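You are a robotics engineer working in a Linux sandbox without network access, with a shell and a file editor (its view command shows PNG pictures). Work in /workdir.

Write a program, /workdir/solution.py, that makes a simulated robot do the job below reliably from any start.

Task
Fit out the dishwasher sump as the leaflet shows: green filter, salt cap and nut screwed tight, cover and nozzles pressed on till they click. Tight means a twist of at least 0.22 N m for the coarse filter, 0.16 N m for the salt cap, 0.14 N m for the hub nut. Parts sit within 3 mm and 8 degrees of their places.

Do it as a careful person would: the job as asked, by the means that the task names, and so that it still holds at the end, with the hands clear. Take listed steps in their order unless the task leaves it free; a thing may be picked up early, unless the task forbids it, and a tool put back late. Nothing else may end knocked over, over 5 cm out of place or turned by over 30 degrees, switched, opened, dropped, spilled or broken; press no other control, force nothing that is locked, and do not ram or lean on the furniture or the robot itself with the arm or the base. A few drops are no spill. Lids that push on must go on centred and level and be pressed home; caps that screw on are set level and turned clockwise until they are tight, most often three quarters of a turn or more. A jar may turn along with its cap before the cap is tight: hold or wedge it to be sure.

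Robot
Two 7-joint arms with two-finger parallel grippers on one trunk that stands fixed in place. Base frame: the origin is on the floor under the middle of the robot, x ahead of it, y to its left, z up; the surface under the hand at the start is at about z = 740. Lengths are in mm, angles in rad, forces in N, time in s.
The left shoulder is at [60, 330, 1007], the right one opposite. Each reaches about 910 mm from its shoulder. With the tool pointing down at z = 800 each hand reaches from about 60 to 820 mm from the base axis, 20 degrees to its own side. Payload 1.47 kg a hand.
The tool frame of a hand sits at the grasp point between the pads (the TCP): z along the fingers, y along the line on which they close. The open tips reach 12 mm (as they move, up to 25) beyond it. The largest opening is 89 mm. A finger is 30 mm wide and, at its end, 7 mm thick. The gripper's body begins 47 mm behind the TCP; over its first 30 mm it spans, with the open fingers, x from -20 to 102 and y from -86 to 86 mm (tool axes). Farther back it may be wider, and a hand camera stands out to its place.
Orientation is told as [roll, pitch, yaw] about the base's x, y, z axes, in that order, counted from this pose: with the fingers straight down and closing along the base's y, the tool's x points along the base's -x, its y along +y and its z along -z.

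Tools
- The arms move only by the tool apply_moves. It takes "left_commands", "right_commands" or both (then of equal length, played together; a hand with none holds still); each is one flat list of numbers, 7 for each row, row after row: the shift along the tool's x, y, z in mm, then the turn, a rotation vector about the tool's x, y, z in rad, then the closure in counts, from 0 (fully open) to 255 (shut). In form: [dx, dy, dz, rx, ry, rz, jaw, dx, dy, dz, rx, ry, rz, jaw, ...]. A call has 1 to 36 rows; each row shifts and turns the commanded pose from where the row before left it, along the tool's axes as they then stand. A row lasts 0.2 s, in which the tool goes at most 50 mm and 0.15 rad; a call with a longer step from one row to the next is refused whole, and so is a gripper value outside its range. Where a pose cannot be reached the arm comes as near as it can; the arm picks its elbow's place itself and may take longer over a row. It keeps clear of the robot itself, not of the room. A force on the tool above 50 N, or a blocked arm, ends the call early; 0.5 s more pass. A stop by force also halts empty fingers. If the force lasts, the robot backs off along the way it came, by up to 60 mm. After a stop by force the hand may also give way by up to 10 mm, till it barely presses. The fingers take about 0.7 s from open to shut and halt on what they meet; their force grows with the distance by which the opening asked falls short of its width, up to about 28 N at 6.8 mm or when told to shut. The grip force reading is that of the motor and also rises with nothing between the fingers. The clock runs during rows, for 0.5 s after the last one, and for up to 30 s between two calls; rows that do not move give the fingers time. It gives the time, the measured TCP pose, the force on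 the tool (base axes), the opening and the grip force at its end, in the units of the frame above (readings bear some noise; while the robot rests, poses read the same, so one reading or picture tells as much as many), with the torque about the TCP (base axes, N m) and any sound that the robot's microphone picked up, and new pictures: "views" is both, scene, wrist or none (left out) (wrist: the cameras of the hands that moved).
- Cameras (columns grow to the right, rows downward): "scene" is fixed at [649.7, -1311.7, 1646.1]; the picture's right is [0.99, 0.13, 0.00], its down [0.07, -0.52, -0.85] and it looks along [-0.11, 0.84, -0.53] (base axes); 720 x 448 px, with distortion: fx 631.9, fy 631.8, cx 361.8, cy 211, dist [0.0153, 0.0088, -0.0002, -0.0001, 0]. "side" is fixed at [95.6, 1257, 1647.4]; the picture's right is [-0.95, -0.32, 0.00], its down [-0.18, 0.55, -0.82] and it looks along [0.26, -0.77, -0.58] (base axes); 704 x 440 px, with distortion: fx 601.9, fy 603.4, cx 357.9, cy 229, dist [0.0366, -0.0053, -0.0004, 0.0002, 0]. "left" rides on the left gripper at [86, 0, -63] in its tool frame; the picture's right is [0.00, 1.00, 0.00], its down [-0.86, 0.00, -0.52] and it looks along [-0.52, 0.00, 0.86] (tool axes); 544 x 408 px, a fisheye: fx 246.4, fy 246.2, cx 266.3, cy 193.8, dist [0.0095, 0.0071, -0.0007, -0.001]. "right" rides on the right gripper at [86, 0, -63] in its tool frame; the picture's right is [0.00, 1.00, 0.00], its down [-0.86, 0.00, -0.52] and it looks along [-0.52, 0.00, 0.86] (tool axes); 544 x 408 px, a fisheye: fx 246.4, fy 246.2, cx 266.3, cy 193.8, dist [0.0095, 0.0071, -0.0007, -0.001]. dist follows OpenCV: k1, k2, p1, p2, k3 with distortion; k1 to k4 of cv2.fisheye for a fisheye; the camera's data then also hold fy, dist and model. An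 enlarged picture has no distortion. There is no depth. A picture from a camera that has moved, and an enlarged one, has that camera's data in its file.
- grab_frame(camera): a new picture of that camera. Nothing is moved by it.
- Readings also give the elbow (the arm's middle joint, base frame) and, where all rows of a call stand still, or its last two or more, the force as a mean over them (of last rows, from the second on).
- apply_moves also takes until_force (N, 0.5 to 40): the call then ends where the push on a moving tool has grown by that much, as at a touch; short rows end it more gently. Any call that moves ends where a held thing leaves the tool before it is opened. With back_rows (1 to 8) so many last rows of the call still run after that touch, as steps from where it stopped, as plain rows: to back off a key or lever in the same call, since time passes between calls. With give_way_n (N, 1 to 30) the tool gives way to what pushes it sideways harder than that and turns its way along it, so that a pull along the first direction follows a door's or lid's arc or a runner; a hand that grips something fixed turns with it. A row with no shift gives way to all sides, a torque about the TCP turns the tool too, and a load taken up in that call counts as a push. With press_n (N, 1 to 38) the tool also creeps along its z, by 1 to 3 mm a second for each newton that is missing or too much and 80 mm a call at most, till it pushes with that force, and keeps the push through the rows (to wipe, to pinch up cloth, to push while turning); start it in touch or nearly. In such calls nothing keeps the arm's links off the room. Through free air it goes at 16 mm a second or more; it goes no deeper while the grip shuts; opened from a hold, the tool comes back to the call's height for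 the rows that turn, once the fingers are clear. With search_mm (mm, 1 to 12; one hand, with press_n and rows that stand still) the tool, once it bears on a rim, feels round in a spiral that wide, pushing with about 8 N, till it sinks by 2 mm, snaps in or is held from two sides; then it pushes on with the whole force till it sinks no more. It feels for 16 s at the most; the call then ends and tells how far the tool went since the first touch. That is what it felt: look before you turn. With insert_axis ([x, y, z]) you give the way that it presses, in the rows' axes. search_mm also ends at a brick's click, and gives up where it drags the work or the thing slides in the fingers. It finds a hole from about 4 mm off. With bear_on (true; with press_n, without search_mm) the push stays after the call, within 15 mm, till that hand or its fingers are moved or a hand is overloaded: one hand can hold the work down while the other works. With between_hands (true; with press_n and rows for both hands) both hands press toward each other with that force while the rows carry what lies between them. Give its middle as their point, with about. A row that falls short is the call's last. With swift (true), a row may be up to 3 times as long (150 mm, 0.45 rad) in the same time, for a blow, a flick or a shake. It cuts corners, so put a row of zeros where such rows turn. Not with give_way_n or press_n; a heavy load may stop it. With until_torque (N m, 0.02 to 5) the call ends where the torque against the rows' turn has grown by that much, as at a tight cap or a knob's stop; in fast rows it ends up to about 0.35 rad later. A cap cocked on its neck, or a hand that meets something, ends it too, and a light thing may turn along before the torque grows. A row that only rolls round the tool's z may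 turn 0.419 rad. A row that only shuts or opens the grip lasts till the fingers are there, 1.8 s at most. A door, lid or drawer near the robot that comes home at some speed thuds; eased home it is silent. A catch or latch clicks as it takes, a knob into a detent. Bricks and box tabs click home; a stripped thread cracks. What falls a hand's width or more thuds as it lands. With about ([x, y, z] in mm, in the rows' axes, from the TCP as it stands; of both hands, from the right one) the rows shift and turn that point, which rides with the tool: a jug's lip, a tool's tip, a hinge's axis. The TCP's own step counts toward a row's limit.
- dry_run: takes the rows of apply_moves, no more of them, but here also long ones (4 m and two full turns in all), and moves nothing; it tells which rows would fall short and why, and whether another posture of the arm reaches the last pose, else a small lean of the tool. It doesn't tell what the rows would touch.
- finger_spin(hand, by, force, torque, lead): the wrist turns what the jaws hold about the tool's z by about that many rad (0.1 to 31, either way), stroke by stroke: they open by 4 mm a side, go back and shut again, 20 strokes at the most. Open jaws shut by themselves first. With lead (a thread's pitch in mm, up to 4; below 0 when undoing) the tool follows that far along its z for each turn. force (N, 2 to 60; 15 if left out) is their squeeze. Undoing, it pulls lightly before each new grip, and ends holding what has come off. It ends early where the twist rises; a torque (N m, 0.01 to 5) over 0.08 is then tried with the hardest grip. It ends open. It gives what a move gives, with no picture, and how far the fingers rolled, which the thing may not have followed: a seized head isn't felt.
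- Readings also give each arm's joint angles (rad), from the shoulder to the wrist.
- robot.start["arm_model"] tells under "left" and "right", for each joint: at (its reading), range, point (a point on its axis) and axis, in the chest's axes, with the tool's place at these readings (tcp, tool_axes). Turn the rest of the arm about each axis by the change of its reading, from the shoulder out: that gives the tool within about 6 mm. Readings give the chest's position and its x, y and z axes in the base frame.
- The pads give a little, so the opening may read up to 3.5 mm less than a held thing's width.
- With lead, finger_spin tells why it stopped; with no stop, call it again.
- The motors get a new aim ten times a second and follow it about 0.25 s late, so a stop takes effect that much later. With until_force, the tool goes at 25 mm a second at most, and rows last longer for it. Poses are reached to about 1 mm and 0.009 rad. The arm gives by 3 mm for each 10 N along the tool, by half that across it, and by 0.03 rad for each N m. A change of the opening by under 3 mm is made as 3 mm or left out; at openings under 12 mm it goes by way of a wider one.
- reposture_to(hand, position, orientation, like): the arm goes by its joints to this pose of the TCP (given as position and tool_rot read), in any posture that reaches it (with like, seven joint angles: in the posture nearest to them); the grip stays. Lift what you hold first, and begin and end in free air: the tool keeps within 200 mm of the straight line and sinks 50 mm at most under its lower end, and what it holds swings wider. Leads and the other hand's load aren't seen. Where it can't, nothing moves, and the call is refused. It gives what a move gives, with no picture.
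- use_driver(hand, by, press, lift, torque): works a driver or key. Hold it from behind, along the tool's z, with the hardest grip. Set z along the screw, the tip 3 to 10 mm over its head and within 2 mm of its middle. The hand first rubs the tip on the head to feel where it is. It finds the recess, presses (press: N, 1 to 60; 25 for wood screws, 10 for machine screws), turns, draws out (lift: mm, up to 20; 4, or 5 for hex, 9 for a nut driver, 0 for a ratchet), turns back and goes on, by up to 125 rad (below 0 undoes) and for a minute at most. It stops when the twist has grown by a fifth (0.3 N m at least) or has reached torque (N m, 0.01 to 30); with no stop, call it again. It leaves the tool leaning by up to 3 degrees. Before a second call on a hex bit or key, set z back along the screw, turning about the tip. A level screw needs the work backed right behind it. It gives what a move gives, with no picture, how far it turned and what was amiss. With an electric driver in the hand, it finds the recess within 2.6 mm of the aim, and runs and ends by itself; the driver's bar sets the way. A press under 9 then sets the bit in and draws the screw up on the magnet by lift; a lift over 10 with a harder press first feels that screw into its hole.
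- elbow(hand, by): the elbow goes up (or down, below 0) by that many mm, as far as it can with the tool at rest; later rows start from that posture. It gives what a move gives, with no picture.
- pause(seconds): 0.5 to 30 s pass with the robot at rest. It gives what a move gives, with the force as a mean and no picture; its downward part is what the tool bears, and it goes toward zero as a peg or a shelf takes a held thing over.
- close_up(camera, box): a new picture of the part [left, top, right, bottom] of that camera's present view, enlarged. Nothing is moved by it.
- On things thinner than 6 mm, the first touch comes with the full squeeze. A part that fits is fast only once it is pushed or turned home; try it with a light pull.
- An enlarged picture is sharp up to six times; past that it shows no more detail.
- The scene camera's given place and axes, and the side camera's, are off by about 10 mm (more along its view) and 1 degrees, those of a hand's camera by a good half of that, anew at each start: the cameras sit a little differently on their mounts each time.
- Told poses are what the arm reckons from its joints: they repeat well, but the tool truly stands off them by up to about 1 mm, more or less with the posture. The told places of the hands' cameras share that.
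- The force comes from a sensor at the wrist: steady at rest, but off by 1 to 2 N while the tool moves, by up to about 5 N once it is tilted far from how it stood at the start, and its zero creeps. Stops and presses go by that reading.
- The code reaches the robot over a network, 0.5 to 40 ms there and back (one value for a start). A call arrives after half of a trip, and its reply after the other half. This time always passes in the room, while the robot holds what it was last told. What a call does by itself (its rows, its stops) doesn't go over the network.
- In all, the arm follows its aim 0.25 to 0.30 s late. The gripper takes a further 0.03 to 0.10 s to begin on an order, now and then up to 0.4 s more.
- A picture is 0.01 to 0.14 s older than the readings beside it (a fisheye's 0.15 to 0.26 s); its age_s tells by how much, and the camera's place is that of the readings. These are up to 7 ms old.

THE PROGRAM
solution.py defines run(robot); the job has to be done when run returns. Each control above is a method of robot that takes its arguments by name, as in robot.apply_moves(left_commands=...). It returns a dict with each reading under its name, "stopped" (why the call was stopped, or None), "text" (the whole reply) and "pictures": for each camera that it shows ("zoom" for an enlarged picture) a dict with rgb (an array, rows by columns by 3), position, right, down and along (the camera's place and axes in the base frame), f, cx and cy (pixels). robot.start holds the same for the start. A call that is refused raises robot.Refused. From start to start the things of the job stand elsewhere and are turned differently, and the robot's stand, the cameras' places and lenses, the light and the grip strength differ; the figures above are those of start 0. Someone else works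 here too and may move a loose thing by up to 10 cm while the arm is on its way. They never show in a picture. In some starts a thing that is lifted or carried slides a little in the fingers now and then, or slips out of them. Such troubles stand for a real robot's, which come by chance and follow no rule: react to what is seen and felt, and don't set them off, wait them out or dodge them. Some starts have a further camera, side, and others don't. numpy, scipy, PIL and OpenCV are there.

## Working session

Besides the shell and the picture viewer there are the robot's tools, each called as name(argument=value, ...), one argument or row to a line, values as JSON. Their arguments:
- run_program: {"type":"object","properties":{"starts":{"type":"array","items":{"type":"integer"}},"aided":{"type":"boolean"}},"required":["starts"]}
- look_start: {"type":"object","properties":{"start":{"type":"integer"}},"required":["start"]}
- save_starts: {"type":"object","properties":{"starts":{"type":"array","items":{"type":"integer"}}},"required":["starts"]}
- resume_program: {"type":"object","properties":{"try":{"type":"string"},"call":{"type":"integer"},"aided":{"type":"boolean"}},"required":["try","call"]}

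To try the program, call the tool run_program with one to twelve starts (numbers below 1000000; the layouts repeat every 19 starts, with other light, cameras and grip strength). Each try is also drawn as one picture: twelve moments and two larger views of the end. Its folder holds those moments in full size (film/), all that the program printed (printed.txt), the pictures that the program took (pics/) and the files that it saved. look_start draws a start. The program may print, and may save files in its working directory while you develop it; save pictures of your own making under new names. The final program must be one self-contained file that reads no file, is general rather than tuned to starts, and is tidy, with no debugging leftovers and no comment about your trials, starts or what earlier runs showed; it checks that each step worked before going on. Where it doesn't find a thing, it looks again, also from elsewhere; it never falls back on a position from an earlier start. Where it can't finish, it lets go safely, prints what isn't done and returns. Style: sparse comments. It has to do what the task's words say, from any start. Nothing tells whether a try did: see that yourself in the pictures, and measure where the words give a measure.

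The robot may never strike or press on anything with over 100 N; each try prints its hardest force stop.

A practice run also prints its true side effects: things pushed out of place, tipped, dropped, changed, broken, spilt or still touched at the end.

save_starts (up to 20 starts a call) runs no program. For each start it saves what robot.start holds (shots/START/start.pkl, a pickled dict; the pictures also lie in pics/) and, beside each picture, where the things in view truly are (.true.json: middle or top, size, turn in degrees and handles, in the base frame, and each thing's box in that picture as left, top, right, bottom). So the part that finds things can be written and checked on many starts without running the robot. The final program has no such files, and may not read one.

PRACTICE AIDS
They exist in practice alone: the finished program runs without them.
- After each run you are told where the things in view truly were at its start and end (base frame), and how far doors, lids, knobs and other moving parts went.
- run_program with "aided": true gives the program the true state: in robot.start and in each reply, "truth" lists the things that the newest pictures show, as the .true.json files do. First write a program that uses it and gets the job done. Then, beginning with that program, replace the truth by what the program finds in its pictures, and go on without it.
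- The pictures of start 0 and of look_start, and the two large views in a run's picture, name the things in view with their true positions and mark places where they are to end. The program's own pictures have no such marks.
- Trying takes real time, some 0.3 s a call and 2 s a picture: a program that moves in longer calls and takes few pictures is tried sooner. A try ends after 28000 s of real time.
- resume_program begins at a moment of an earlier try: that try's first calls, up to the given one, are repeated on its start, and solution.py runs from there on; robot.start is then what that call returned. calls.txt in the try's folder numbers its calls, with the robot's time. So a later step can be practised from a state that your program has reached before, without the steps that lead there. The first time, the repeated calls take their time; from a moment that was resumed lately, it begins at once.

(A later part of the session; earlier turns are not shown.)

```bash
cd /workdir && cat src/a_geom.py src/b_parts.py
```

```text
import collections
import functools
import itertools

import cv2
import numpy as np
from scipy import ndimage
from scipy.spatial.transform import Rotation

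X, Y, Z = np.eye(3)
DOWN = np.diag([-1.0, 1.0, -1.0])
TAU = 2 * np.pi


# ---------------------------------------------------------------- geometry

def unit(v):
    v = np.asarray(v, float)
    return v / (np.linalg.norm(v, axis=-1, keepdims=True) + 1e-12)


def norm(v):
    return float(np.linalg.norm(v))


def turn(v):
    return cv2.Rodrigues(np.asarray(v, float))[0]


def turn_of(R):
    return Rotation.from_matrix(R).as_rotvec()


def angle(a, b):
    return float(np.arccos(np.clip(unit(a) @ unit(b), -1, 1)))


def swing(a, b):
    """The shortest rotation that takes direction a to direction b."""
    axis = np.cross(a, b)
    if norm(axis) < 1e-9:
        axis = np.cross(a, X if abs(a[0]) < 0.9 else Y)
    return turn(unit(axis) * angle(a, b))


def heading(a):
    return np.array([np.cos(a), np.sin(a), 0.0])


def bearing(v):
    return float(np.arctan2(v[1], v[0]))


def wrap(a, period=TAU):
    return (a + period / 2) % period - period / 2


class Pose:
    def __init__(self, p=(0, 0, 0), R=None):
        self.p = np.array(p, float)
        self.R = np.eye(3) if R is None else np.array(R, float)

    def __matmul__(self, other):
        return Pose(self(other.p), self.R @ other.R)

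    def __call__(self, points):
        return np.asarray(points, float) @ self.R.T + self.p

    def __add__(self, shift):
        return Pose(self.p + shift, self.R)

    def local(self, points):
        return (np.asarray(points, float) - self.p) @ self.R

    def inv(self):
        return Pose(-self.R.T @ self.p, self.R.T)

    def turned(self, R, about):
        return Pose(about + R @ (self.p - about), R @ self.R)

    def spun(self, a):
        return Pose(self.p, self.R @ turn(a * Z))

    @property
    def axis(self):
        return self.R[:, 2]

    @property
    def yaw(self):
        return bearing(self.R[:, 0])


def segment(a, b, step):
    a, b = np.asarray(a, float), np.asarray(b, float)
    n = max(1, int(norm(b - a) / step + 0.37))
    return a + np.outer((np.arange(n) + 0.5) / n, b - a), np.tile(unit(b - a), (n, 1))


def circle(at, r, step):
    a = np.linspace(0, TAU, max(12, int(TAU * r / step)), endpoint=False)
    ring = np.c_[np.cos(a), np.sin(a), 0 * a]
    return np.asarray(at, float) + r * ring, np.cross(Z, ring)


class Turned:
    """A solid of revolution, from its (radius, height) outline."""

    def __init__(self, outline, at=(0, 0, 0)):
        self.outline, self.at = np.array(outline, float), np.array(at, float)
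        r, low, high = self.outline[:, 0].max(), self.outline[:, 1].min(), self.outline[:, 1].max()
        self.bounds = self.at + [[-r, -r, low], [r, r, high]]

    def first_hit(self, starts, rays):
        (r, z), (dr, dz) = self.outline.T, (np.roll(self.outline, -1, 0) - self.outline).T
        ox, oy, oz = (starts - self.at).T[..., None]
        ux, uy, uz = rays.T[..., None]
        m, n = dz * r + dr * (oz - z), dr * uz
        a = dz ** 2 * (ux ** 2 + uy ** 2) - n ** 2 + 1e-12
        b = dz ** 2 * (ox * ux + oy * uy) - m * n
        root = np.sqrt(np.maximum(b * b - a * (dz ** 2 * (ox ** 2 + oy ** 2) - m ** 2), 0))
        t = np.stack([(-b - root) / a, (-b + root) / a])
        across, up = np.hypot(ox + t * ux, oy + t * uy) - r, oz + t * uz - z
        share = (across * dr + up * dz) / (dr ** 2 + dz ** 2)
        real = (t > 0) & (share >= 0) & (share <= 1) & (np.abs(across * dz - up * dr) < 0.01)
        return np.where(real, t, np.inf).min((0, 2))

    def creases(self, step):
        return [circle(self.at + z * Z, r, step) for r, z in self.outline if r > 0]

    def limbs(self, eye, step):
        e = eye - self.at
        found = []
        for (r1, z1), (r2, z2) in zip(self.outline, self.outline[1:]):
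            if z2 - z1 < 1.5 or min(r1, r2) == 0:
                continue
            c = (r1 + (r2 - r1) / (z2 - z1) * (e[2] - z1)) / (np.hypot(e[0], e[1]) + 1e-9)
            for side in (-1, 1) if abs(c) < 0.97 else ():
                u = heading(bearing(e) + side * np.arccos(c))
                found.append(segment(self.at + r1 * u + z1 * Z, self.at + r2 * u + z2 * Z, step / 2))
        return found


class Slab:
    """A convex, anticlockwise polygon extruded along z; `posts` if its upright edges are sharp."""

    def __init__(self, outline, bottom, top, posts=True):
        self.outline, self.bottom, self.top, self.posts = np.array(outline, float), bottom, top, posts
        self.bounds = np.array([[*self.outline.min(0), bottom], [*self.outline.max(0), top]])
        corners = np.c_[self.outline, np.zeros(len(self.outline))]
        sides = unit(np.cross(np.roll(corners, -1, 0) - corners, Z))
        self.normals = np.r_[sides, [Z, -Z]]
        self.offsets = np.r_[(sides * corners).sum(1), top, -bottom]

    def first_hit(self, starts, rays):
        slope = rays @ self.normals.T + 1e-12
        t = (self.offsets - starts @ self.normals.T) / slope
        enter, leave = np.where(slope < 0, t, 0).max(1), np.where(slope > 0, t, np.inf).min(1)
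        return np.where(leave > enter, enter, np.inf)

    def creases(self, step):
        found = []
        for a, b in zip(self.outline, np.roll(self.outline, -1, 0)):
            found += [segment([*a, z], [*b, z], step) for z in (self.bottom, self.top)]
            if self.posts and self.top - self.bottom > 3:
                found.append(segment([*a, self.bottom], [*a, self.top], step))
        return found

    def limbs(self, eye, step):
        return []


def block(centre, size, bottom, top, yaw=0.0):
    corners = np.array([[-1, -1], [1, -1], [1, 1], [-1, 1]]) * np.array(size) / 2 + centre
    return Slab(corners @ turn(yaw * Z)[:2, :2].T, bottom, top)


class Shape:
    """A union of solids, with the edges that a camera sees of it.

    `rims` are (x, y, z, r) of holes, and `bulk` are rough solids that only take up room.
    """

    def __init__(self, solids, rims=(), step=2.0, bulk=()):
        self.solids, self.rims, self.bulk, self.step = solids, rims, list(bulk), step
        lines = [line for solid in solids for line in solid.creases(step)]
        lines += [circle(rim[:3], rim[3], step / 2) for rim in rims]
        self.points, self.tangents = (np.concatenate(part) for part in zip(*lines))
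        self.centre = (self.points.min(0) + self.points.max(0)) / 2
        self.radius = float(np.linalg.norm(self.points - self.centre, axis=1).max())

    def first_hit(self, starts, rays):
        nearest = np.full(len(rays), np.inf)
        starts = np.broadcast_to(starts, rays.shape)
        for solid in self.solids + self.bulk:
            off = solid.bounds.mean(0) - starts
            miss = (off ** 2).sum(1) - np.maximum((off * rays).sum(1), 0) ** 2
            near = miss < ((solid.bounds[1] - solid.bounds[0]) ** 2).sum() / 4
            if near.any():
                nearest[near] = np.minimum(nearest[near], solid.first_hit(starts[near], rays[near]))
        return nearest

    def hides(self, points, eye):
        reach = np.linalg.norm(points - eye, axis=1)
        return self.first_hit(eye, (points - eye) / reach[:, None]) < reach - 0.4

    def relief(self, pose, xs, ys):
        """The height of its top over a grid; -inf beside it."""
        sky = pose.p[2] + 1000
        starts = np.stack(np.meshgrid(xs, ys, [sky], indexing="ij"), -1).reshape(-1, 3)
        return sky - self.first_hit(pose.local(starts), np.tile(-pose.R[2], (len(starts), 1))).reshape(len(xs), -1)

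    def edges(self, eye):
        lines = [(self.points, self.tangents)]
        lines += [line for solid in self.solids for line in solid.limbs(eye, self.step)]
        points, tangents = (np.concatenate(part) for part in zip(*lines))
        seen = ~self.hides(points, eye) & (np.abs((unit(points - eye) * tangents).sum(1)) < 0.95)
        return points[seen], tangents[seen]


# ---------------------------------------------------------------- the things, in mm from each one's underside

TABLE, BOARD, DECK = 740.0, 8.0, 60.0
WELL, DRAIN, PUMP, NECK, TOWER = (-55, -25), (92, -55), (36, -55), (82, 42), (0, 48)
SOCKETS = {"teal": (-55, 55, -95, 95), "orange": (-135, 135)}


class Kind:
    """What a thing looks like, and for a part how it is held and where it goes.

    folds: its symmetry about z (0 if round). tilts: the leans at which it comes to rest, the usual one first.
    grip: (width, height of the fingertips). waist: (width, height) where it can be pinched when it lies.
    seat: (x, y, z) on the sump. entry: the height over its seat at which it meets the sump.
    """

    def __init__(self, name, colour, shape, folds=0, tilts=(0,), grip=None, waist=None, seat=None, entry=0):
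        self.name, self.colour, self.shape, self.folds, self.tilts = name, colour, shape, folds, np.radians(tilts)
        self.grip, self.waist, self.seat, self.entry = grip, waist, seat, entry


def rounded(a, b, r):
    return [(sx * (a - r) + r * np.cos(t), sy * (b - r) + r * np.sin(t))
            for k, (sx, sy) in enumerate([(1, 1), (-1, 1), (-1, -1), (1, -1)])
            for t in np.linspace(k, k + 1, 5) * np.pi / 2]


def peg(r, height, bevel, at=(0, 0, 0), rise=None):
    return Turned([(0, 0), (r, 0), (r, height - (rise or bevel)), (r - bevel, height), (0, height)], at)


def tube(inner, outer, height, at):
    return Turned([(inner, 0), (outer, 0), (outer, height), (inner, height)], at)


SUMP = Kind("sump", "grey", folds=1, shape=Shape(
    [Slab(rounded(124.6, 89.8, 20), DECK - 10, DECK, posts=False),
     tube(17.5, 20, 8, (*PUMP, DECK)), peg(2.5, 13, 0.7, (*PUMP, DECK)), tube(20.7, 24.2, 15, (*NECK, DECK)),
     Turned([(0, 0), (20, 0), (16, 40), (9, 40), (9, 69.5), (7.5, 71), (0, 71)], (*TOWER, DECK)),
     peg(3, 8, 1.2, (-107, -62, DECK)), peg(3, 8, 1.2, (-3, 12, DECK))],
    [(*WELL, DECK, 28.1), (*DRAIN, DECK, 10.3)], step=3, bulk=[block((36, -100), (22, 34), 0, 45)]))
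LEAFLET = Kind("leaflet", "grey", folds=1, shape=Shape(
    [block((15, 0), (30, 412), 0, 1)], step=6,
    bulk=[block((d + 6, 0), (12, 420), 0, min(272, 1.62 * d + 22)) for d in range(0, 200, 12)]))
RAIL_BOARD = Kind("board with rails", "wood", folds=1, shape=Shape(
    [block((0, 0), (320, 260), 0, BOARD)] + [block((100, y), (80, 8), BOARD, 15) for y in (70, -10)], step=5))
COLLAR_BOARD = Kind("board with collars", "wood", folds=1, shape=Shape(
    [block((0, 0), (320, 260), 0, BOARD)] + [tube(6, 10, 9, (x, y, BOARD)) for x in (-75, -125) for y in (5, 50, 95)],
    step=5, bulk=[peg(14, 7, 0.5, (10, 5, BOARD))]))

VALVE = Kind("check valve", "red", Shape([Turned([(0, 0), (8.6, 0), (10, 1.4), (10, 10), (13, 10), (13, 12), (6.5, 15),
                                                  (6.5, 26.5), (5, 28), (0, 28)])], step=1.5),
             tilts=(0, 114, 71, 180), grip=(13, 16), waist=(26, 11), seat=(*DRAIN, 50), entry=10)
IMPELLER = Kind("impeller", "grey", Shape([Turned([(2.8, 0), (16, 0), (16, 2), (6, 2), (6, 19.4), (5.4, 20), (2.8, 20)])]
                                          + [block((10.25, 0), (10.5, 2), 2, 12, k * TAU / 6) for k in range(6)], step=1.5),
                folds=6, tilts=(0, 90, 140), grip=(12, 13), waist=(32, 6), seat=(*PUMP, DECK), entry=13)
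COVER = Kind("pump cover", "grey", Shape([peg(23.4, 25, 1, rise=2.6)]),
             tilts=(0, 90), grip=(47, 11), waist=(47, 12), seat=(*PUMP, 60.5), entry=20)
SALT_CAP = Kind("salt cap", "blue", Shape([peg(28.5, 18, 1.5)]),
                tilts=(0, 90), grip=(57, 6), waist=(57, 9), seat=(*NECK, DECK), entry=15)
PLATE = Kind("sieve plate", "grey", Shape([block((0, 0), (120, 92), 0, 1.8), block((44, 0), (3.4, 35.5), 1.8, 18),
                                           block((-44, 0), (3.4, 35.5), 1.8, 18)],
                                          [(0, 0, 1.8, 28.2), (52, 37, 1.8, 3.8), (-52, -37, 1.8, 3.8)], step=3),
             folds=2, grip=(4, 5), seat=(*WELL, DECK), entry=8)
FINE_FILTER = Kind("fine filter", "grey", Shape([Turned([(24.3, 0), (27, 0), (27, 48), (31, 48), (31, 51), (27.5, 51),
                                                         (27.5, 60), (24.3, 60)])], step=2.5),
                   tilts=(0, 85), grip=(55, 52), waist=(54, 29), seat=(*WELL, 14), entry=48)
COARSE_FILTER = Kind("coarse filter", "green", Shape([Turned([(0, 0), (22.4, 0), (23.6, 1.2), (23.6, 41), (27.5, 41),
                                                              (27.5, 44), (20, 44), (20, 3), (0, 3)]),
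                                                      block((0, 0), (49, 8), 44, 60)], step=2.5),
                     folds=2, tilts=(0, 85), grip=(8, 46), waist=(47, 22), seat=(*WELL, 34), entry=40)
RING = Kind("bearing ring", "yellow", Shape([Turned([(9.4, 0), (15.5, 0), (16, 0.5), (16, 4.5), (15.5, 5), (9.4, 5)])],
                                            step=1.5), grip=(32, 0.5), seat=(*TOWER, 100), entry=31)
SPRAY_ARM = Kind("spray arm", "grey", Shape([Slab([(149, -11.5), (149, 11.5), (15, 22), (-15, 22), (-149, 11.5),
                                                   (-149, -11.5), (-15, -22), (15, -22)], 0, 16, posts=False)],
                                            [(0, 0, 16, 9.35)] + [(x, 0, 16, 5.2) for x in sum(SOCKETS.values(), ())], step=3),
                 folds=2, grip=(45, 2.5), seat=(*TOWER, 105), entry=26)
NUT = Kind("hub nut", "grey", Shape([peg(15, 16.3, 1, rise=3.2)], step=1.5),
           tilts=(0, 90), grip=(30, 4.5), waist=(30, 8), seat=(*TOWER, 121), entry=10)
TEAL, ORANGE = (Kind(f"{colour} nozzle", colour, Shape([Turned([(0, 0), (3.8, 0), (5, 1.2), (5, 9), (9, 9), (9, 18), (6, 22),
                                                                (0, 22)])], step=1.2),
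                     tilts=(90, 64, 0, 180), waist=(18, 13.5), entry=9) for colour in SOCKETS)

FIXTURES = [SUMP, LEAFLET, RAIL_BOARD, COLLAR_BOARD]
STEPS = [VALVE, IMPELLER, COVER, SALT_CAP, PLATE, FINE_FILTER, COARSE_FILTER, RING, SPRAY_ARM, NUT] + 4 * [TEAL] + 2 * [ORANGE]
```

```bash
cd /workdir && cat src/c_vision.py src/c2_spot.py
```

```text
# ---------------------------------------------------------------- fitting shapes to pictures

# ln(green / red), ln(green / blue) and their spread
COLOURS = {"red": (-0.9, 0.3, 0.22), "orange": (-0.5, 0.65, 0.14), "yellow": (-0.11, 0.68, 0.12),
           "wood": (-0.1, 0.29, 0.1), "grey": (-0.02, 0.03, 0.06), "mint": (0.12, 0.16, 0.06),
           "green": (0.43, 0.22, 0.12), "teal": (0.75, 0.05, 0.14), "blue": (0.45, -0.35, 0.16)}


def colour_shares(rgb):
    """How surely each pixel has each colour, once the cast that shows on the table is taken out."""
    tones = np.log(cv2.GaussianBlur(rgb.astype(np.float32), (0, 0), 1.0) + 8)
    a, b = tones[..., 1] - tones[..., 0], tones[..., 1] - tones[..., 2]
    table = (a + b > 0.2) & (np.abs(a - b - 0.03) < 0.25)
    cast = float(np.median((a - b)[table])) / 2 + 0.02 if table.mean() > 0.1 else 0
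    odds = {name: (1 + ((a - cast - p) ** 2 + (b + cast - q) ** 2) / (2 * s) ** 2) ** -4 for name, (p, q, s) in COLOURS.items()}
    total = sum(odds.values())
    return {name: odd / total for name, odd in odds.items()}


class View:
    """An enlarged hand-camera picture; `blinds` are the (shape, pose) of things that may stand in its way."""

    def __init__(self, picture, tool, lens, blinds):
        self.tool, self.lens, self.blinds = tool, lens, blinds
        self.f, self.centre = picture["f"], np.array([picture["cx"], picture["cy"]])
        self.rgb = np.ascontiguousarray(picture["rgb"])
        self.size = np.array(self.rgb.shape[1::-1])
        self.blurred = {}

    @property
    def camera(self):
        return self.tool @ self.lens.mount

    def shares(self):
        return colour_shares(self.rgb)

    def project(self, points):
        q = self.camera.local(points)
        return self.f * q[..., :2] / np.maximum(q[..., 2:], 1.0) + self.centre

    def rays(self, pixels):
        q = (np.asarray(pixels, float) - self.centre) / self.f
        return unit(np.concatenate([q, np.ones_like(q[..., :1])], -1) @ self.camera.R.T)

    def at_height(self, pixels, z):
        rays, eye = self.rays(pixels), self.camera.p
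        return eye + rays * (z - eye[2]) / np.minimum(rays[..., 2:], -1e-3)

    def shows(self, points):
        pixels = self.project(points)
        seen = (pixels > 4).all(1) & (pixels < self.size - 5).all(1)
        for shape, pose in self.blinds:
            if seen.any():
                seen[seen] = ~shape.hides(pose.local(points[seen]), pose.local(self.camera.p))
        return seen

    def edges(self, shape, pose):
        points, tangents = shape.edges(pose.local(self.camera.p))
        seen = self.shows(pose(points))
        return points[seen], tangents[seen]

    def overlap(self, kind, pose):
        """How well the kind's outline covers the pixels of its colour round about, from 0 to 1."""
        centre, eye = pose(kind.shape.centre), self.camera.p
        span = np.linspace(-1, 1, 22) * (kind.shape.radius + 4)
        points = centre + np.array(list(itertools.product(span, span, [0]))) @ swing(Z, centre - eye).T
        points = points[self.shows(points)]
        if len(points) < 30:
            return 0.0
        inside = np.isfinite(kind.shape.first_hit(pose.local(eye), unit(points - eye) @ pose.R))
        share = self.shares[kind.colour][tuple(np.rint(self.project(points)).astype(int).T[::-1])]
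        return float((share * inside).sum() / (np.maximum(share, inside).sum() + 1))

    def sample(self, pixels, stride):
        if stride not in self.blurred:
            tones = 16 * np.sqrt(self.rgb.astype(np.float32) + 8)
            self.blurred[stride] = cv2.GaussianBlur(tones, (0, 0), 0.75 * stride)
        return cv2.remap(self.blurred[stride], pixels.astype(np.float32), None, cv2.INTER_LINEAR,
                         borderMode=cv2.BORDER_REPLICATE)

    def match(self, points, tangents, spread):
        """For each edge point: the way to the likeliest edge in the picture, in mm, and how sure that is."""
        camera = self.camera
        q, t = camera.local(points), tangents @ camera.R
        flat = q[:, :2] / q[:, 2:]
        along = unit(t[:, :2] - flat * t[:, 2:])
        across = along[:, ::-1] * [1, -1]
        slope = np.c_[across, -(across * flat).sum(1)] * self.f / q[:, 2:]
        scale = np.linalg.norm(slope, axis=1)
        span = 2.5 * spread * scale.mean()
        stride = 1 if span < 14 else 2 if span < 36 else 4
        steps = np.arange(-int(max(4, span / stride)) - 2, int(max(4, span / stride)) + 3) * stride
        line = (self.f * flat + self.centre)[:, None] + steps[:, None] * across[:, None]
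        profile = sum(self.sample(line + k * stride * along[:, None], stride) for k in (-2, 0, 2)) / 3
        rise = np.linalg.norm(profile[:, 2:] - profile[:, :-2], axis=2) / 2
        before, here, after = rise[:, :-2], rise[:, 1:-1], rise[:, 2:]
        finer = np.clip(0.5 * (before - after) / np.minimum(before - 2 * here + after, -1e-6), -0.5, 0.5)
        offsets = (steps[2:-2] + stride * finer) / scale[:, None]
        belief = ((here >= before) & (here > after)) * here ** 2 / (here ** 2 + 16) * np.exp(-(offsets / spread) ** 2 / 2)
        best = np.arange(len(points)), belief.argmax(1)
        return offsets[best], belief[best], (slope / scale[:, None]) @ camera.R.T


def doubt(shift, twist, axes=np.eye(3)):
    """The information in a pose that is known to within these mm and rad along the given axes."""
    both = np.kron(np.eye(2), axes)
    return both @ np.diag(1 / np.r_[np.broadcast_to(shift, 3), np.broadcast_to(twist, 3)] ** 2) @ both.T


def fit(shape, pose, views, spreads, known=None, guess=None, lens=None):
    """Moves a shape onto its edges in the views, and with `lens` the camera's mount too: (pose, agreement)."""
    known, guess = doubt(30, 0.6) if known is None else known, guess or pose
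    drawn, agreement = None, 0.0
    for spread in spreads:
        centre = pose(shape.centre)
        if drawn is None or norm(centre - drawn(shape.centre)) > 3 or norm(turn_of(pose.R @ drawn.R.T)) > 0.04:
            drawn, edges = pose, [view.edges(shape, pose) for view in views]
        H, b = np.eye(12), np.zeros(12)
        H[:6, :6] = known
        b[:6] = known @ np.r_[guess(shape.centre) - centre, turn_of(guess.R @ pose.R.T)]
        if lens:
            back = lens.mount.inv() @ lens.told
            H[6:, 6:] = doubt(6, 0.012)
            b[6:] = H[6:, 6:] @ np.r_[back.p, turn_of(back.R)]
        beliefs = []
        for view, (points, tangents) in zip(views, edges):
            if len(points) < 8:
                continue
            points = pose(points)
            offsets, belief, normals = view.match(points, tangents @ pose.R.T, spread)
            J = np.c_[normals, np.cross(points - centre, normals), np.zeros((len(points), 6))]
            if lens:
                inner = normals @ view.camera.R
                J[:, 6:] = -np.c_[inner, np.cross(view.camera.local(points), inner)]
            weights = belief * min(1, 60 / len(points)) / (0.4 * spread) ** 2
            H += J.T @ (J * weights[:, None])
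            b += J.T @ (weights * offsets)
            beliefs.append(belief)
        if not beliefs:
            return pose, 0.0
        step = np.linalg.solve(H, b)
        pose = pose.turned(turn(step[3:6]), centre) + step[:3]
        if lens:
            lens.mount = lens.mount @ Pose(step[6:9], turn(step[9:]))
        agreement = float(np.concatenate(beliefs).mean())
    return pose, agreement


# ---------------------------------------------------------------- finding things

CELL = 2.0


class Atlas:
    """Top views of the table, put together from many pictures."""

    def __init__(self, views):
        self.views, self.layers = views, []
        self.xs, self.ys = np.arange(120, 1000, CELL), np.arange(-800, 800, CELL)
        for view in views:
            rgb = cv2.GaussianBlur(view.rgb.astype(np.float32), (0, 0), 1.0)
            pixels = np.stack(np.meshgrid(*(np.arange(4, n, 8) for n in view.size)), -1)
            flat = pixels.reshape(-1, 2)
            weight = np.maximum(-view.rays(flat)[:, 2], 0) ** 6 * view.shows(view.at_height(flat, TABLE))
            weight = cv2.resize(weight.reshape(pixels.shape[:2]), rgb.shape[1::-1])
            weight *= np.interp(np.median(rgb, axis=2), [240, 252], [1, 0.1])
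            self.layers.append((16 * np.sqrt(rgb + 8), weight.astype(np.float32), view.shares))
        self.table = self.outline_table()

    def outline_table(self):
        mint = ndimage.binary_opening(self.level("mint", TABLE)[0] > 0.5, iterations=8)
        table = np.zeros(mint.shape, np.uint8)
        if mint.any():
            cv2.fillConvexPoly(table, cv2.boxPoints(cv2.minAreaRect(np.argwhere(mint)[:, ::-1].copy())).astype(np.int32), 1)
        return table > 0

    def level(self, colour, z):
        """For each cell at the height z: how surely it has this colour, and its edge as (cos, sin) of twice its angle."""
        size = (len(self.ys), len(self.xs))
        sums, weights = np.zeros((3, *size[::-1]), np.float32), 0.003
        for view, (tones, weight, shares) in zip(self.views, self.layers):
            plane = np.c_[CELL * Y, CELL * X, [self.xs[0], self.ys[0], z] - view.camera.p]
            warp = np.array([[view.f, 0, view.centre[0]], [0, view.f, view.centre[1]], [0, 0, 1]]) @ view.camera.R.T @ plane
            tones, weight, share = (cv2.warpPerspective(layer, warp, size, flags=cv2.INTER_LINEAR | cv2.WARP_INVERSE_MAP)
                                    for layer in (tones, weight, shares[colour]))
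            ahead = warp[2, 0] * np.arange(size[0]) + warp[2, 1] * np.arange(size[1])[:, None] + warp[2, 2] > 0
            weight = cv2.erode(weight, None) * ahead
            gx, gy = cv2.Sobel(tones, -1, 0, 1) / 8, cv2.Sobel(tones, -1, 1, 0) / 8
            xx, yy, xy = (gx * gx).sum(2), (gy * gy).sum(2), (gx * gy).sum(2)
            sums += weight * np.array([share, (xx - yy) / (xx + yy + 30), 2 * xy / (xx + yy + 30)])
            weights = weights + weight
        return sums / weights

    def places(self, kind, floor, allowed, count):
        """Where colour and edges are most like the kind seen from above: (likeness, x, y, yaw)."""
        shape = Shape(kind.shape.solids, kind.shape.rims, step=1)
        rest = resting(shape, kind.tilts[0], 0, 0, 0, 0)
        span = CELL * np.arange(-int(shape.radius / CELL) - 6, int(shape.radius / CELL) + 7)
        relief = shape.relief(rest, span, span)
        height, body = np.median(relief[relief > 0]), relief > 0
        fringe = ndimage.binary_dilation(body, iterations=4) & ~ndimage.binary_dilation(body)
        points, tangents = shape.edges(rest.local(1e4 * Z + X))
        points, tangents = rest(points), tangents @ rest.R.T
        kept = np.abs(points[:, 2] - height) < 10
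        if kind is LEAFLET:
            fringe[span > 0], kept = False, kept & (points[:, 0] < -14)
        doubled = 2 * np.arctan2(tangents[kept, 0], -tangents[kept, 1])
        kernels = [body / body.sum() - fringe / fringe.sum()] + [
            np.histogram2d(*points[kept, :2].T, 2 * [np.r_[span, span[-1] + CELL] - CELL / 2], weights=part)[0] / kept.sum()
            for part in (np.cos(doubled), np.sin(doubled))]
        share, cos, sin = self.level(kind.colour, floor + height)
        yaws = np.arange(-0.8, 0.8, 0.03) if kind is LEAFLET else np.arange(0, np.pi, min(0.1, 6 / shape.radius))
        yaws, likeness = yaws if shape.radius > 60 else [0.0], []
        for yaw in yaws:
            spin = cv2.getRotationMatrix2D(((len(span) - 1) / 2,) * 2, np.degrees(yaw), 1)
            blob, u, v = (cv2.warpAffine(kernel.astype(np.float32), spin, kernel.shape) for kernel in kernels)
            c, s = np.cos(2 * yaw), np.sin(2 * yaw)
            likeness.append(cv2.filter2D(share, -1, blob) + cv2.filter2D(cos, -1, c * u - s * v)
                            + cv2.filter2D(sin, -1, s * u + c * v))
        best, found = np.max(likeness, 0), []
        best[~(allowed & (ndimage.binary_erosion(self.table, iterations=25) if kind in FIXTURES else self.table))] = -1
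        for _ in range(count):
            i, j = np.unravel_index(best.argmax(), best.shape)
            found.append((float(best[i, j]), self.xs[i], self.ys[j], yaws[np.argmax([each[i, j] for each in likeness])]))
            best[np.hypot(self.xs[:, None] - self.xs[i], self.ys - self.ys[j]) < 0.8 * shape.radius] = -1
        return found


def resting(shape, tilt, yaw, x, y, floor):
    """The pose in which a shape leans toward yaw by tilt, with its middle over (x, y) and its foot on the floor."""
    R = turn(yaw * Z) @ turn(tilt * Y)
    return Pose([*([x, y] - (R @ shape.centre)[:2]), floor - min(0, (shape.points @ R[2]).min())], R)


def rest_poses(kind, x, y, yaw, floor, tilts):
    """First guesses for a thing at this place: level or propped on an edge, and in its other ways of lying."""
    if kind in FIXTURES:
        return [resting(kind.shape, 0, yaw + half, x, y, floor) for half in (0, np.pi)[:1 if kind is LEAFLET else 2]]
    spins = [yaw] if kind.shape.radius > 60 else np.arange(0, TAU / kind.folds - 0.1, 0.36) if kind.folds else [0.0]
    prop, poses = min(0.3, 6 / kind.shape.radius), []
    for tilt in tilts:
        for lean, way in ([(tilt, way) for way in np.arange(10) * TAU / 10] if 0 < tilt < 3 else
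                          [(tilt, 0)] + [(tilt + prop, way) for way in np.arange(4) * TAU / 4]):
            poses += [resting(kind.shape, lean, way, x, y, floor).spun(spin - way * bool(kind.folds)) for spin in spins]
    return poses


def best_fit(kind, poses, views, known, finest):
    """Fits from each first guess roughly, and from the best of them finely: (pose, score)."""
    def scored(pose, views, spreads):
        pose, agreement = fit(kind.shape, pose, views, spreads, known)
        return pose, agreement + (np.mean([view.overlap(kind, pose) for view in views]) if kind in STEPS else 0)

    rough = sorted((scored(pose, views[:2], (4, 3, 2, 1.5)) for pose in poses), key=lambda each: -each[1])
    return max((scored(pose, views, np.geomspace(2, finest, 7)) for pose, _ in rough[:3]), key=lambda each: each[1])


def facing(views, point, count):
    """The views that show the point from most nearly above."""
    views = [view for view in views if view.shows(point[None])[0]]
    return sorted(views, key=lambda view: unit(point - view.camera.p)[2])[:count]
```

```bash
cd /workdir && cat src/d_arm.py
```

```text
# ---------------------------------------------------------------- arms, grippers and their cameras

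OPEN, PAD = 88.7, 15.0


class Setback(Exception):
    """A step that went wrong and may be tried again."""


def reach(width):
    """How far the fingertips stand beyond the TCP."""
    return float(np.interp(width, [0, 8, 19, 33, 47, 61, 75, OPEN], [24, 24.6, 25, 24.6, 23.1, 20.4, 17.1, 12]))


def gripper_boxes(width):
    """(low corner, high corner) of the boxes that make up a gripper, fingers first, in the tool frame."""
    tip, inner = reach(width), width / 2
    knuckle = float(np.interp(width, [0, 18, 47, OPEN], [54, 62, 75, 88]))
    side = [((-PAD, inner, tip - 12), (PAD, inner + 7, tip)),
            ((-PAD, inner, tip - 46), (PAD, inner + 13, tip - 12)),
            ((-PAD, inner + 3, tip - 62), (PAD, inner + 30, tip - 42)),
            ((-9, inner + 3, tip - 100), (9, knuckle, tip - 52))]
    fingers = [box for (x0, y0, z0), (x1, y1, z1) in side
               for box in (((x0, y0, z0), (x1, y1, z1)), ((x0, -y1, z0), (x1, -y0, z1)))]
    return np.array(fingers + [((-22, -53, -75), (29, 53, -44)), ((-38, -53, -160), (38, 53, -75)),
                               ((-59, -30, -120), (-30, 30, -78)), ((70, -18, -100), (112, 18, -45)),
                               ((30, -12, -132), (90, 12, -90))], float)


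@functools.lru_cache(None)
def gripper_points(width):
    """Points over the faces of a gripper: a fine net on its fingers, and a coarse one on the rest."""
    def net(boxes, step):
        points = []
        for low, high in boxes:
            grid = np.stack(np.meshgrid(*(np.linspace(a, b, int((b - a) / step) + 2) for a, b in zip(low, high))), -1)
            points.append(grid[((grid == low) | (grid == high)).any(-1)])
        return np.concatenate(points)

    boxes = gripper_boxes(width)
    return net(boxes[:4], 3), net(boxes[4:], 10)


def tool_down(yaw, lean=0.0):
    return turn(yaw * Z) @ turn(lean * Y) @ DOWN


def finger_shape(width, margin=1.5):
    return Shape([block((low + high)[:2] / 2, (high - low)[:2] + 2 * margin, low[2], high[2] + margin)
                  for low, high in gripper_boxes(width)[:10]], step=50)


class Chain:
    """An arm's kinematics, for many postures at a time."""

    def __init__(self, model, chest):
        self.at, (self.low, self.high) = np.array(model["at"]), np.array(model["range"]).T
        self.axes, self.points = unit(np.array(model["axis"]) @ chest.R.T), chest(model["point"])
        self.tool = chest @ Pose(model["tcp"], Rotation.from_matrix(np.array(model["tool_axes"]).T).as_matrix())
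        self.sense = np.sign(self.axes[0, 2])
        self.crosses = [np.cross(np.eye(3), axis) for axis in self.axes]

    def forward(self, q):
        R, t = np.tile(np.eye(3), (len(q), 1, 1)), np.zeros((len(q), 3))
        points, axes = np.zeros((2, len(q), 7, 3))
        turns = (q - self.at)[:, :, None, None]
        for i, K in enumerate(self.crosses):
            points[:, i], axes[:, i] = R @ self.points[i] + t, R @ self.axes[i]
            R = R @ (np.eye(3) + np.sin(turns[:, i]) * K + (1 - np.cos(turns[:, i])) * (K @ K))
            t = points[:, i] - R @ self.points[i]
        return R @ self.tool.p + t, R @ self.tool.R, points, axes

    def solve(self, places, turns, q, swivel=0.05):
        """Postures near q for these tool poses; NaN where there is none."""
        q, live = np.array(q, float), np.flatnonzero(~np.isnan(q).any(1))
        ease = np.array([1, 1, swivel, 1, 1, 1, 1])
        for _ in range(24):
            if not len(live):
                break
            p, R, points, axes = self.forward(q[live])
            error = np.c_[(places[live] - p) / 300, Rotation.from_matrix(turns[live] @ R.transpose(0, 2, 1)).as_rotvec()]
            J = np.concatenate([np.cross(axes, p[:, None] - points) / 300, axes], 2) * ease[:, None]
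            step = (J @ np.linalg.solve(J.transpose(0, 2, 1) @ J + 1e-4 * np.eye(6), error[..., None]))[..., 0] * ease
            q[live] += step / np.maximum(1, np.abs(step).max(1, keepdims=True) / 0.5)
            live = live[np.abs(error).max(1) > 2e-3]
        q[live] = np.nan
        return q

    def near(self, poses, q):
        places, turns = np.array([pose.p for pose in poses]), np.array([pose.R for pose in poses])
        return self.solve(places, turns, np.broadcast_to(q, (len(poses), 7)))

    def stops(self, start, goal, depth=3):
        """Postures by way of which the joints go to the goal while the tool keeps near a straight line."""
        places, turns = self.forward(np.linspace(start, goal, 9))[:2]
        straight = np.linspace(places[0], places[-1], 9)
        if depth and (np.linalg.norm(places - straight, axis=1).max() > 70 or (straight - places)[:, 2].max() > 20):
            middle = self.near([Pose(straight[4], turns[4])], (start + goal) / 2)
            if self.slack(middle)[0] > 0.05:
                return self.stops(start, middle[0], depth - 1) + self.stops(middle[0], goal, depth - 1)
        return [goal]

    def limbs(self, q):
        """Points along the middle of the arm, from the elbow to the gripper."""
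        places, turns, points, _ = self.forward(q)
        forearm = np.linspace(points[:, 3], points[:, 5], 6, axis=1)
        return np.concatenate([forearm, np.stack([points[:, 6] - 90 * turns[:, :, 2], points[:, 6],
                                                  places - 80 * turns[:, :, 2]], 1)], 1)

    def slack(self, q):
        """The least room to a joint limit, a stretched elbow or a straight wrist, in rad."""
        room = np.minimum(q - self.low, self.high - q).min(1)
        return np.nan_to_num(np.min([room, q[:, 3] - 0.62, q[:, 5]], 0), nan=-1)

    def postures(self, poses, margin=0.12):
        """A roomy posture for each tool pose, with the elbow up if that will do; NaN where there is none."""
        places, turns = np.array([pose.p for pose in poses]), np.array([pose.R for pose in poses])
        wrists = places - 230 * turns[:, :, 2] - self.points[0]
        found, best = np.full((len(poses), 7), np.nan), np.full(len(poses), margin)
        for swivel, roll in itertools.product((0.0, 0.5, -0.5, 1.0, -1.0), (0.0, 1.7, -1.7)):
            todo = np.flatnonzero((best < 0.3) & (np.linalg.norm(wrists, axis=1) < 730))
            if not len(todo):
                break
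            q = np.tile([0, 0.6, swivel, 1.9, roll, 1.2, 0], (len(todo), 1))
            q[:, 0] = self.sense * np.arctan2(wrists[todo, 1], wrists[todo, 0]) - swivel
            M = self.forward(q)[1].transpose(0, 2, 1) @ turns[todo]
            q[:, 6] = self.sense * np.arctan2(M[:, 1, 0] - M[:, 0, 1], M[:, 0, 0] + M[:, 1, 1])
            q = wrap(self.solve(places[todo], turns[todo], q))
            slack = self.slack(q)
            better = slack > best[todo] + 0.1 * abs(swivel)
            found[todo[better]], best[todo[better]] = q[better], slack[better]
        return found


class Lens:
    """Where a hand's camera is told to sit, and where it was found to sit."""

    def __init__(self, picture, tool):
        self.told = Pose((86.0, 0.0, -63.4), tool.R.T @ axes_of(picture))
        self.mount = self.told
        self.f, self.centre = picture["f"], np.array([picture["cx"], picture["cy"]])
        self.size = np.array(picture["rgb"].shape[1::-1])

    def box(self, points):
        """The part of the fisheye picture that holds these points of the tool frame."""
        q = self.mount.local(points)
        pixels = self.centre + self.f * unit(q[:, :2]) * np.arctan2(np.hypot(q[:, 0], q[:, 1]), q[:, 2])[:, None]
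        middle = (pixels.min(0) + pixels.max(0)) / 2
        half = np.clip(np.ptp(pixels, axis=0).max() / 2, 42, 140)
        middle = np.clip(middle, half, self.size - 1 - half)
        return [int(v) for v in (*(middle - half), *(middle + half))]


def axes_of(picture):
    return Rotation.from_matrix(np.c_[picture["right"], picture["down"], picture["along"]]).as_matrix()


class Hand:
    def __init__(self, robot, side, readings):
        self.robot, self.side, self.readings = robot, side, readings
        chest = Pose(readings["chest position"], np.array(readings["chest axes"]).T)
        self.chain = Chain(robot.start["arm_model"][side], chest)
        self.shoulder = self.chain.points[0]
        self.outward = np.sign(self.shoulder[1])
        self.lens = Lens(robot.start["pictures"][side], self.pose)
        self.aim, self.jaw, self.level = self.pose, 0, TABLE
        self.load, self.hold, self.heard = None, None, []

    def reading(self, name):
        return np.array(self.readings[f"{self.side}_{name}"], float)

    @property
    def pose(self):
        return Pose(self.reading("position"), Rotation.from_euler("xyz", self.reading("tool_rot")).as_matrix() @ DOWN)

    @property
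    def width(self):
        return float(self.reading("gripper_width"))

    @property
    def joints(self):
        return self.reading("joint angles")

    @property
    def force(self):
        return self.reading("ft_force")

    @property
    def carried(self):
        return self.pose @ self.hold.tool.inv()

    def postures(self, poses):
        """Postures for these tool poses, near the present one where that leaves room."""
        near = self.chain.near(poses, self.joints)
        poor = np.flatnonzero((self.chain.slack(near) < 0.35) | (np.nan_to_num(np.abs(near - self.joints)).max(1) > 1.0))
        if len(poor):
            near[poor] = self.chain.postures([poses[k] for k in poor])
        return near

    def call(self, control, aim, **arguments):
        try:
            reply = getattr(self.robot, control)(**arguments)
        except self.robot.Refused as refusal:
            raise Setback(f"the robot refused a move ({refusal})")
        self.readings.update(reply)
        self.heard += [text for text in reply["text"].splitlines() if text.startswith("heard")]
        now = self.pose
        kept = aim and not reply["stopped"] and norm(aim.p - now.p) < 2.5 and norm(turn_of(aim.R @ now.R.T)) < 0.03
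        self.aim = aim if kept else now
        if self.load and abs(self.width - self.hold.width) > 2.5:
            self.load.lost = True
            raise Setback(f"the {self.load.kind.name} slipped from the fingers")
        return reply["stopped"]

    def play(self, path, **options):
        """Runs the tool through these poses, one row each, and tells why it stopped early, if it did."""
        for first in range(0, len(path), 36):
            poses, rows = path[first:first + 36], []
            for before, after in zip([self.aim] + poses, poses):
                rows += [*before.local(after.p), *turn_of(before.R.T @ after.R), self.jaw]
            options[f"{self.side}_commands"] = [float(v) for v in rows]
            stopped = self.call("apply_moves", None if "press_n" in options else poses[-1], **options)
            if stopped or self.aim is not poses[-1]:
                return stopped

    def move(self, goal, pace=45.0, **options):
        return self.play(line(self.aim, goal, pace), **options)

    def go(self, *poses, pace=45.0):
        """Moves through free air, and makes sure that it got there."""
        path = [step for start, goal in zip((self.aim,) + poses, poses) for step in line(start, goal, pace)]
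        if self.play(path):
            raise Setback(f"the {self.side} hand was stopped on its way")
        if norm(self.pose.p - poses[-1].p) > 2.5:
            self.move(poses[-1], pace)
        if norm(self.pose.p - poses[-1].p) > 8:
            raise Setback(f"the {self.side} hand fell short of its goal")

    def steer(self, goal, drop):
        """One short step down that also takes out half of the sideways error."""
        error = (goal.p - self.pose.p) * [1, 1, 0]
        aim = self.aim + (0.5 * error * (np.abs(error) > 0.15) - drop * Z)
        self.play([aim])
        self.aim = aim

    def press(self, force, rows=5, shift=0 * Z, **options):
        """Pushes straight down with this reading of the force, while the rows shift the tool."""
        return self.play([self.aim + shift * (k + 1) / rows for k in range(rows)], press_n=float(np.clip(force, 1, 38)),
                         insert_axis=(-self.aim.R[2]).tolist(), **options)

    def ease_off(self, bare):
        """Rises till the tool barely presses; `bare` is the upward force read in free air."""
        for _ in range(6):
            if self.force[2] - bare < 2:
                break
            self.move(self.aim + max(1.0, 0.2 * (self.force[2] - bare)) * Z)
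        self.aim = self.pose

    def set_jaws(self, width):
        jaw = int(np.clip(round((OPEN - width) / 0.349), 0, 255))
        if jaw != self.jaw:
            self.jaw = jaw
            self.play([self.aim])

    def rest(self, seconds=0.6):
        self.call("pause", self.aim, seconds=seconds)

    def glide(self, goal, joints):
        stops = self.chain.stops(self.joints, joints)
        poses = [Pose(p, R) for p, R in zip(*self.chain.forward(np.array(stops))[:2])][:-1] + [goal]
        for pose, like in zip(poses, stops):
            orientation = Rotation.from_matrix(pose.R @ DOWN.T).as_euler("xyz")
            if self.call("reposture_to", pose, hand=self.side, position=pose.p.tolist(),
                         orientation=orientation.tolist(), like=like.tolist()):
                raise Setback(f"the {self.side} arm was stopped on its way")

    def look(self, centre, radius, blinds=()):
        """An enlarged picture of a ball in the room."""
        ball = centre + radius * np.r_[np.eye(3), -np.eye(3)] @ swing(Z, centre - self.pose(self.lens.mount.p)).T
        picture = self.robot.close_up(camera=self.side, box=self.lens.box(self.pose.local(ball)))["pictures"]["zoom"]
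        tool = Pose(self.pose.p, axes_of(picture) @ self.lens.told.R.T)
        return View(picture, tool, self.lens, [(finger_shape(self.width), tool), *blinds])


def line(start, goal, pace):
    twist = turn_of(start.R.T @ goal.R)
    n = max(1, int(np.ceil(max(norm(goal.p - start.p) / pace, norm(twist) / 0.14))))
    return [Pose(start.p + (goal.p - start.p) * k / n, start.R @ turn(twist * k / n)) for k in range(1, n)] + [goal]
```

```bash
cd /workdir && cat dev/v1/../x_lib.py | head -220; cat dev/off.py dev/sv.py; cat dev/x4.py
```

```text
# ---- experiment helpers
import pickle, os, time
np.set_printoptions(precision=2, suppress=True, linewidth=200)
NSHOT=[0]
def draw(view, items, name):
    im=view.rgb[:,:,::-1].copy()
    for shape,pose in items:
        P,_=view.edges(shape,pose)
        for u in view.project(pose(P)): cv2.circle(im,tuple(int(x) for x in u*16),12,(255,0,255),-1,cv2.LINE_AA,4)
    NSHOT[0]+=1
    cv2.imwrite('o_%03d_%s.png'%(NSHOT[0],name.replace(' ','_')),im)
def tell(tag,h,r):
    t=r['text']; extra=[l for l in t.split('\n') if not any(l.startswith(k) for k in ('time','left_','right_','chest','left joints','right joints'))]
    print('  ',tag,'t',r['time'],'p',h.pose.p,'F',h.reading('ft_force'),'T',h.reading('torque'),'w',h.width,'|',' / '.join(extra)[:400])
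def ps(p): return '%s ax %s yaw %.1f'%(p.p,np.degrees(p.axis[:2]),np.degrees(p.yaw))
def tool_down(yaw,tilt=0): return turn(yaw*Z)@turn(tilt*Y)@DOWN
def vias(chain,q0,q1,depth=3):
    P,R=chain.forward(np.linspace(q0,q1,9))[:2]
    L=np.linspace(P[0],P[-1],9)
    if depth==0 or (np.linalg.norm(P-L,axis=1).max()<90 and (L-P)[:,2].max()<22): return [q1]
    m=chain.solve(L[4][None],R[4][None],((q0+q1)/2)[None])[0]
    if np.isnan(m[0]) or chain.slack(m[None])[0]<0.05: return [q1]
    return vias(chain,q0,m,depth-1)+vias(chain,m,q1,depth-1)
def glide(h,goal,q):
    for m in vias(h.chain,h.joints,q)[:-1]:
        p,R=h.chain.forward(m[None])[:2]; h.reposture(Pose(p[0],R[0]),m)
    h.reposture(goal,q)
def go(h,goal,high=950):
    q=h.chain.postures([goal])[0]
    if np.isnan(q[0]): print('NO IK',goal.p); return False
    if h.aim.p[2]<high-1: h.move(Pose([*h.aim.p[:2],high],h.aim.R))
    up=Pose([*goal.p[:2],max(high,goal.p[2])],goal.R)
    q=h.chain.solve(up.p[None],up.R[None],q[None])[0]
    glide(h,up,q)
    if up.p[2]>goal.p[2]: h.move(goal)
    return True
def gaze(h,point,dist,yaw,tilt,off=0.1):
    R=tool_down(yaw,tilt); a=R@turn(-off*Y)@h.lens.told.axis
    return Pose(point-a*dist-R@h.lens.told.p,R)
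def calibrate(h,sump):
    s=1 if h.side=='left' else -1; views=[]
    c=sump([0,0,70])
    for yaw,tilt,d in ((0.2,0.25,330),(0.3,-0.3,300),(1.3,-0.2,300),(1.5,0.5,260),(2.9,0.3,280),(2.6,0.0,260)):
        if go(h,gaze(h,c,d,s*yaw,tilt),930):
            h.rest(); views.append(h.look(c,150))
            if len(views)==1: sump,_=fit(SUMP,sump,views,(8,6,4,3,2,1.5,1),doubt((30,30,5),(.02,.02,.2)))
    sump,a=fit(SUMP,sump,views,(4,3,3,2,2,1.5,1,.7,.5,.4,.4),doubt((30,30,5),(.003,.003,.2)),Pose(sump.p,turn(sump.yaw*Z)),lens=h.lens)
    m=h.lens.told.inv()@h.lens.mount
    print(h.side,'sump',ps(sump),'agree %.2f'%a,'mount',m.p,np.degrees(turn_of(m.R)))
    for v in views:
        p,a=fit(SUMP,sump,[v],(.7,.5,.4,.4)); print('    ',p.p-sump.p,np.degrees(turn_of(p.R@sump.R.T)),round(a,2))
    draw(views[0],[(SUMP,sump)],'sump')
    return sump
FINE=(1.5,1,.7,.5,.4,.3,.3)
def locate(h,name,pose,yaw,dyaw):
    sh=SHAPES[name]; c=pose(sh.centre); views=[]
    top=pose(sh.points)[:,2].max()
    for y,z in ((yaw+dyaw,110),(yaw,55)):
        z+=max(0,sh.radius-45)
        go(h,Pose([*c[:2],top+z],tool_down(y)),max(880,top+z)); h.rest(); views.append(h.look(c,sh.radius+14))
    best=max((fit(sh,pose.turned(turn(t),c),views,(3,2,2)+FINE) for t in [0*X]+[.2*heading(k*TAU/4) for k in range(4)]),key=lambda r:r[1])
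    print(name,'at',ps(best[0]),'agree %.2f'%best[1])
    draw(views[1],[(sh,best[0])],name)
    return best[0]
def pick(h,name,pose,grasp,width,squeeze=0):
    sh=SHAPES[name]
    h.set_jaws(width+14)
    h.move(grasp+grasp.axis*-25)
    r=h.move(grasp,4,until_force=8)
    if r['stopped']: tell('descend',h,r)
    r=h.set_jaws(squeeze); tell('closed',h,r)
    held=h.pose.inv()@pose
    r=h.move(h.aim+70*Z,25); h.rest()
    return inhand(h,name,held)
def inhand(h,name,held):
    sh=SHAPES[name]; v=h.look((h.pose@held)(sh.centre),sh.radius+5)
    p,a=fit(sh,v.tool@held,[v],FINE,doubt((1,.5,1),(.02,.04,.04),v.tool.R))
    new=v.tool.inv()@p
    print('   in hand',new(sh.centre),'moved',new(sh.centre)-held(sh.centre),np.degrees(turn_of(new.R@held.R.T)),'agree %.2f'%a,'w',h.width,'F',h.reading('ft_force'))
    draw(v,[(sh,p)],name+'_held')
    return new
def grasp_on(pose,point,yaw,width,depth=0,x=0,upright=False):
    R=(np.eye(3) if upright else swing(Z,pose.axis))@tool_down(yaw)
    return Pose(pose(point)+R@[-x,0,depth-reach(width)],R)
def seat_tool(held,seat,yaw=None):
    g=seat@held.inv()
    if yaw is not None:
        g=g.turned(turn(wrap(yaw-bearing(g.R[:,1])+np.pi/2)*Z),seat.p)
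    return g
import pickle, json, glob, os, time, sys
import numpy as np
def load(*files):
    g={}
    for f in files: exec(compile(open('/workdir/'+f).read(),f,'exec'),g)
    return g
from off import *
def survey(g,n):
    st,out=pickle.load(open(glob.glob(f'/workdir/runs/03[789]_start{n}/survey.pkl')[0],'rb'))
    class Rb: start=st
    H={s:g['Hand'](Rb,s,dict(st)) for s in ('left','right')}; views=[]
    for side,p,w,pic in out:
        L=H[side].lens; tool=g['Pose'](p,g['axes_of'](pic)@L.told.R.T)
        v=g['View'](pic,tool,L,[(g['finger_shape'](w),tool)]); v.side=side; views.append(v)
    return st,H,views
def truth(n):
    T={}
    for f in glob.glob(f'/workdir/shots/{n%19}/pics/*.true.json'):
        for t in json.load(open(f))['things']:
            T[(t['name'],tuple(np.round(t['centre'])))]=t
    return list(T.values())
def calibrated(g,n):
    st,H,V=survey(g,n); p,R,m=pickle.load(open('/workdir/dev/svcal.pkl','rb'))[n]
    for s in H: H[s].lens.mount=g['Pose'](*m[s])
    return st,H,V,g['Pose'](p,R)
def run(robot):
    rd=dict(robot.start); H=[Hand(robot,s,rd) for s in ('left','right')]; out=[]
    def station(h,x,y,shoot=True):
        s=1 if h.side=='left' else -1
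        Gs=[Pose((x,s*y,1110),tool_down(s*a)) for a in (0,-0.15,0.15,-0.3,0.3,-0.45,0.45)]
        Q=h.chain.postures(Gs,0.2); k=np.flatnonzero(~np.isnan(Q[:,0]))[0]
        glide(h,Gs[k],Q[k])
        if shoot:
            h.rest()
            for box in ([50,10,280,240],[252,10,482,240]):
                out.append((h.side,h.pose.p,h.width,robot.close_up(camera=h.side,box=box)['pictures']['zoom']))
    for h in H: station(h,300,470)
    for h in H:
        for x,y in ((570,440),(570,140),(300,160)): station(h,x,y)
        station(h,300,470,False)
    pickle.dump((robot.start,out),open('survey.pkl','wb'))
```

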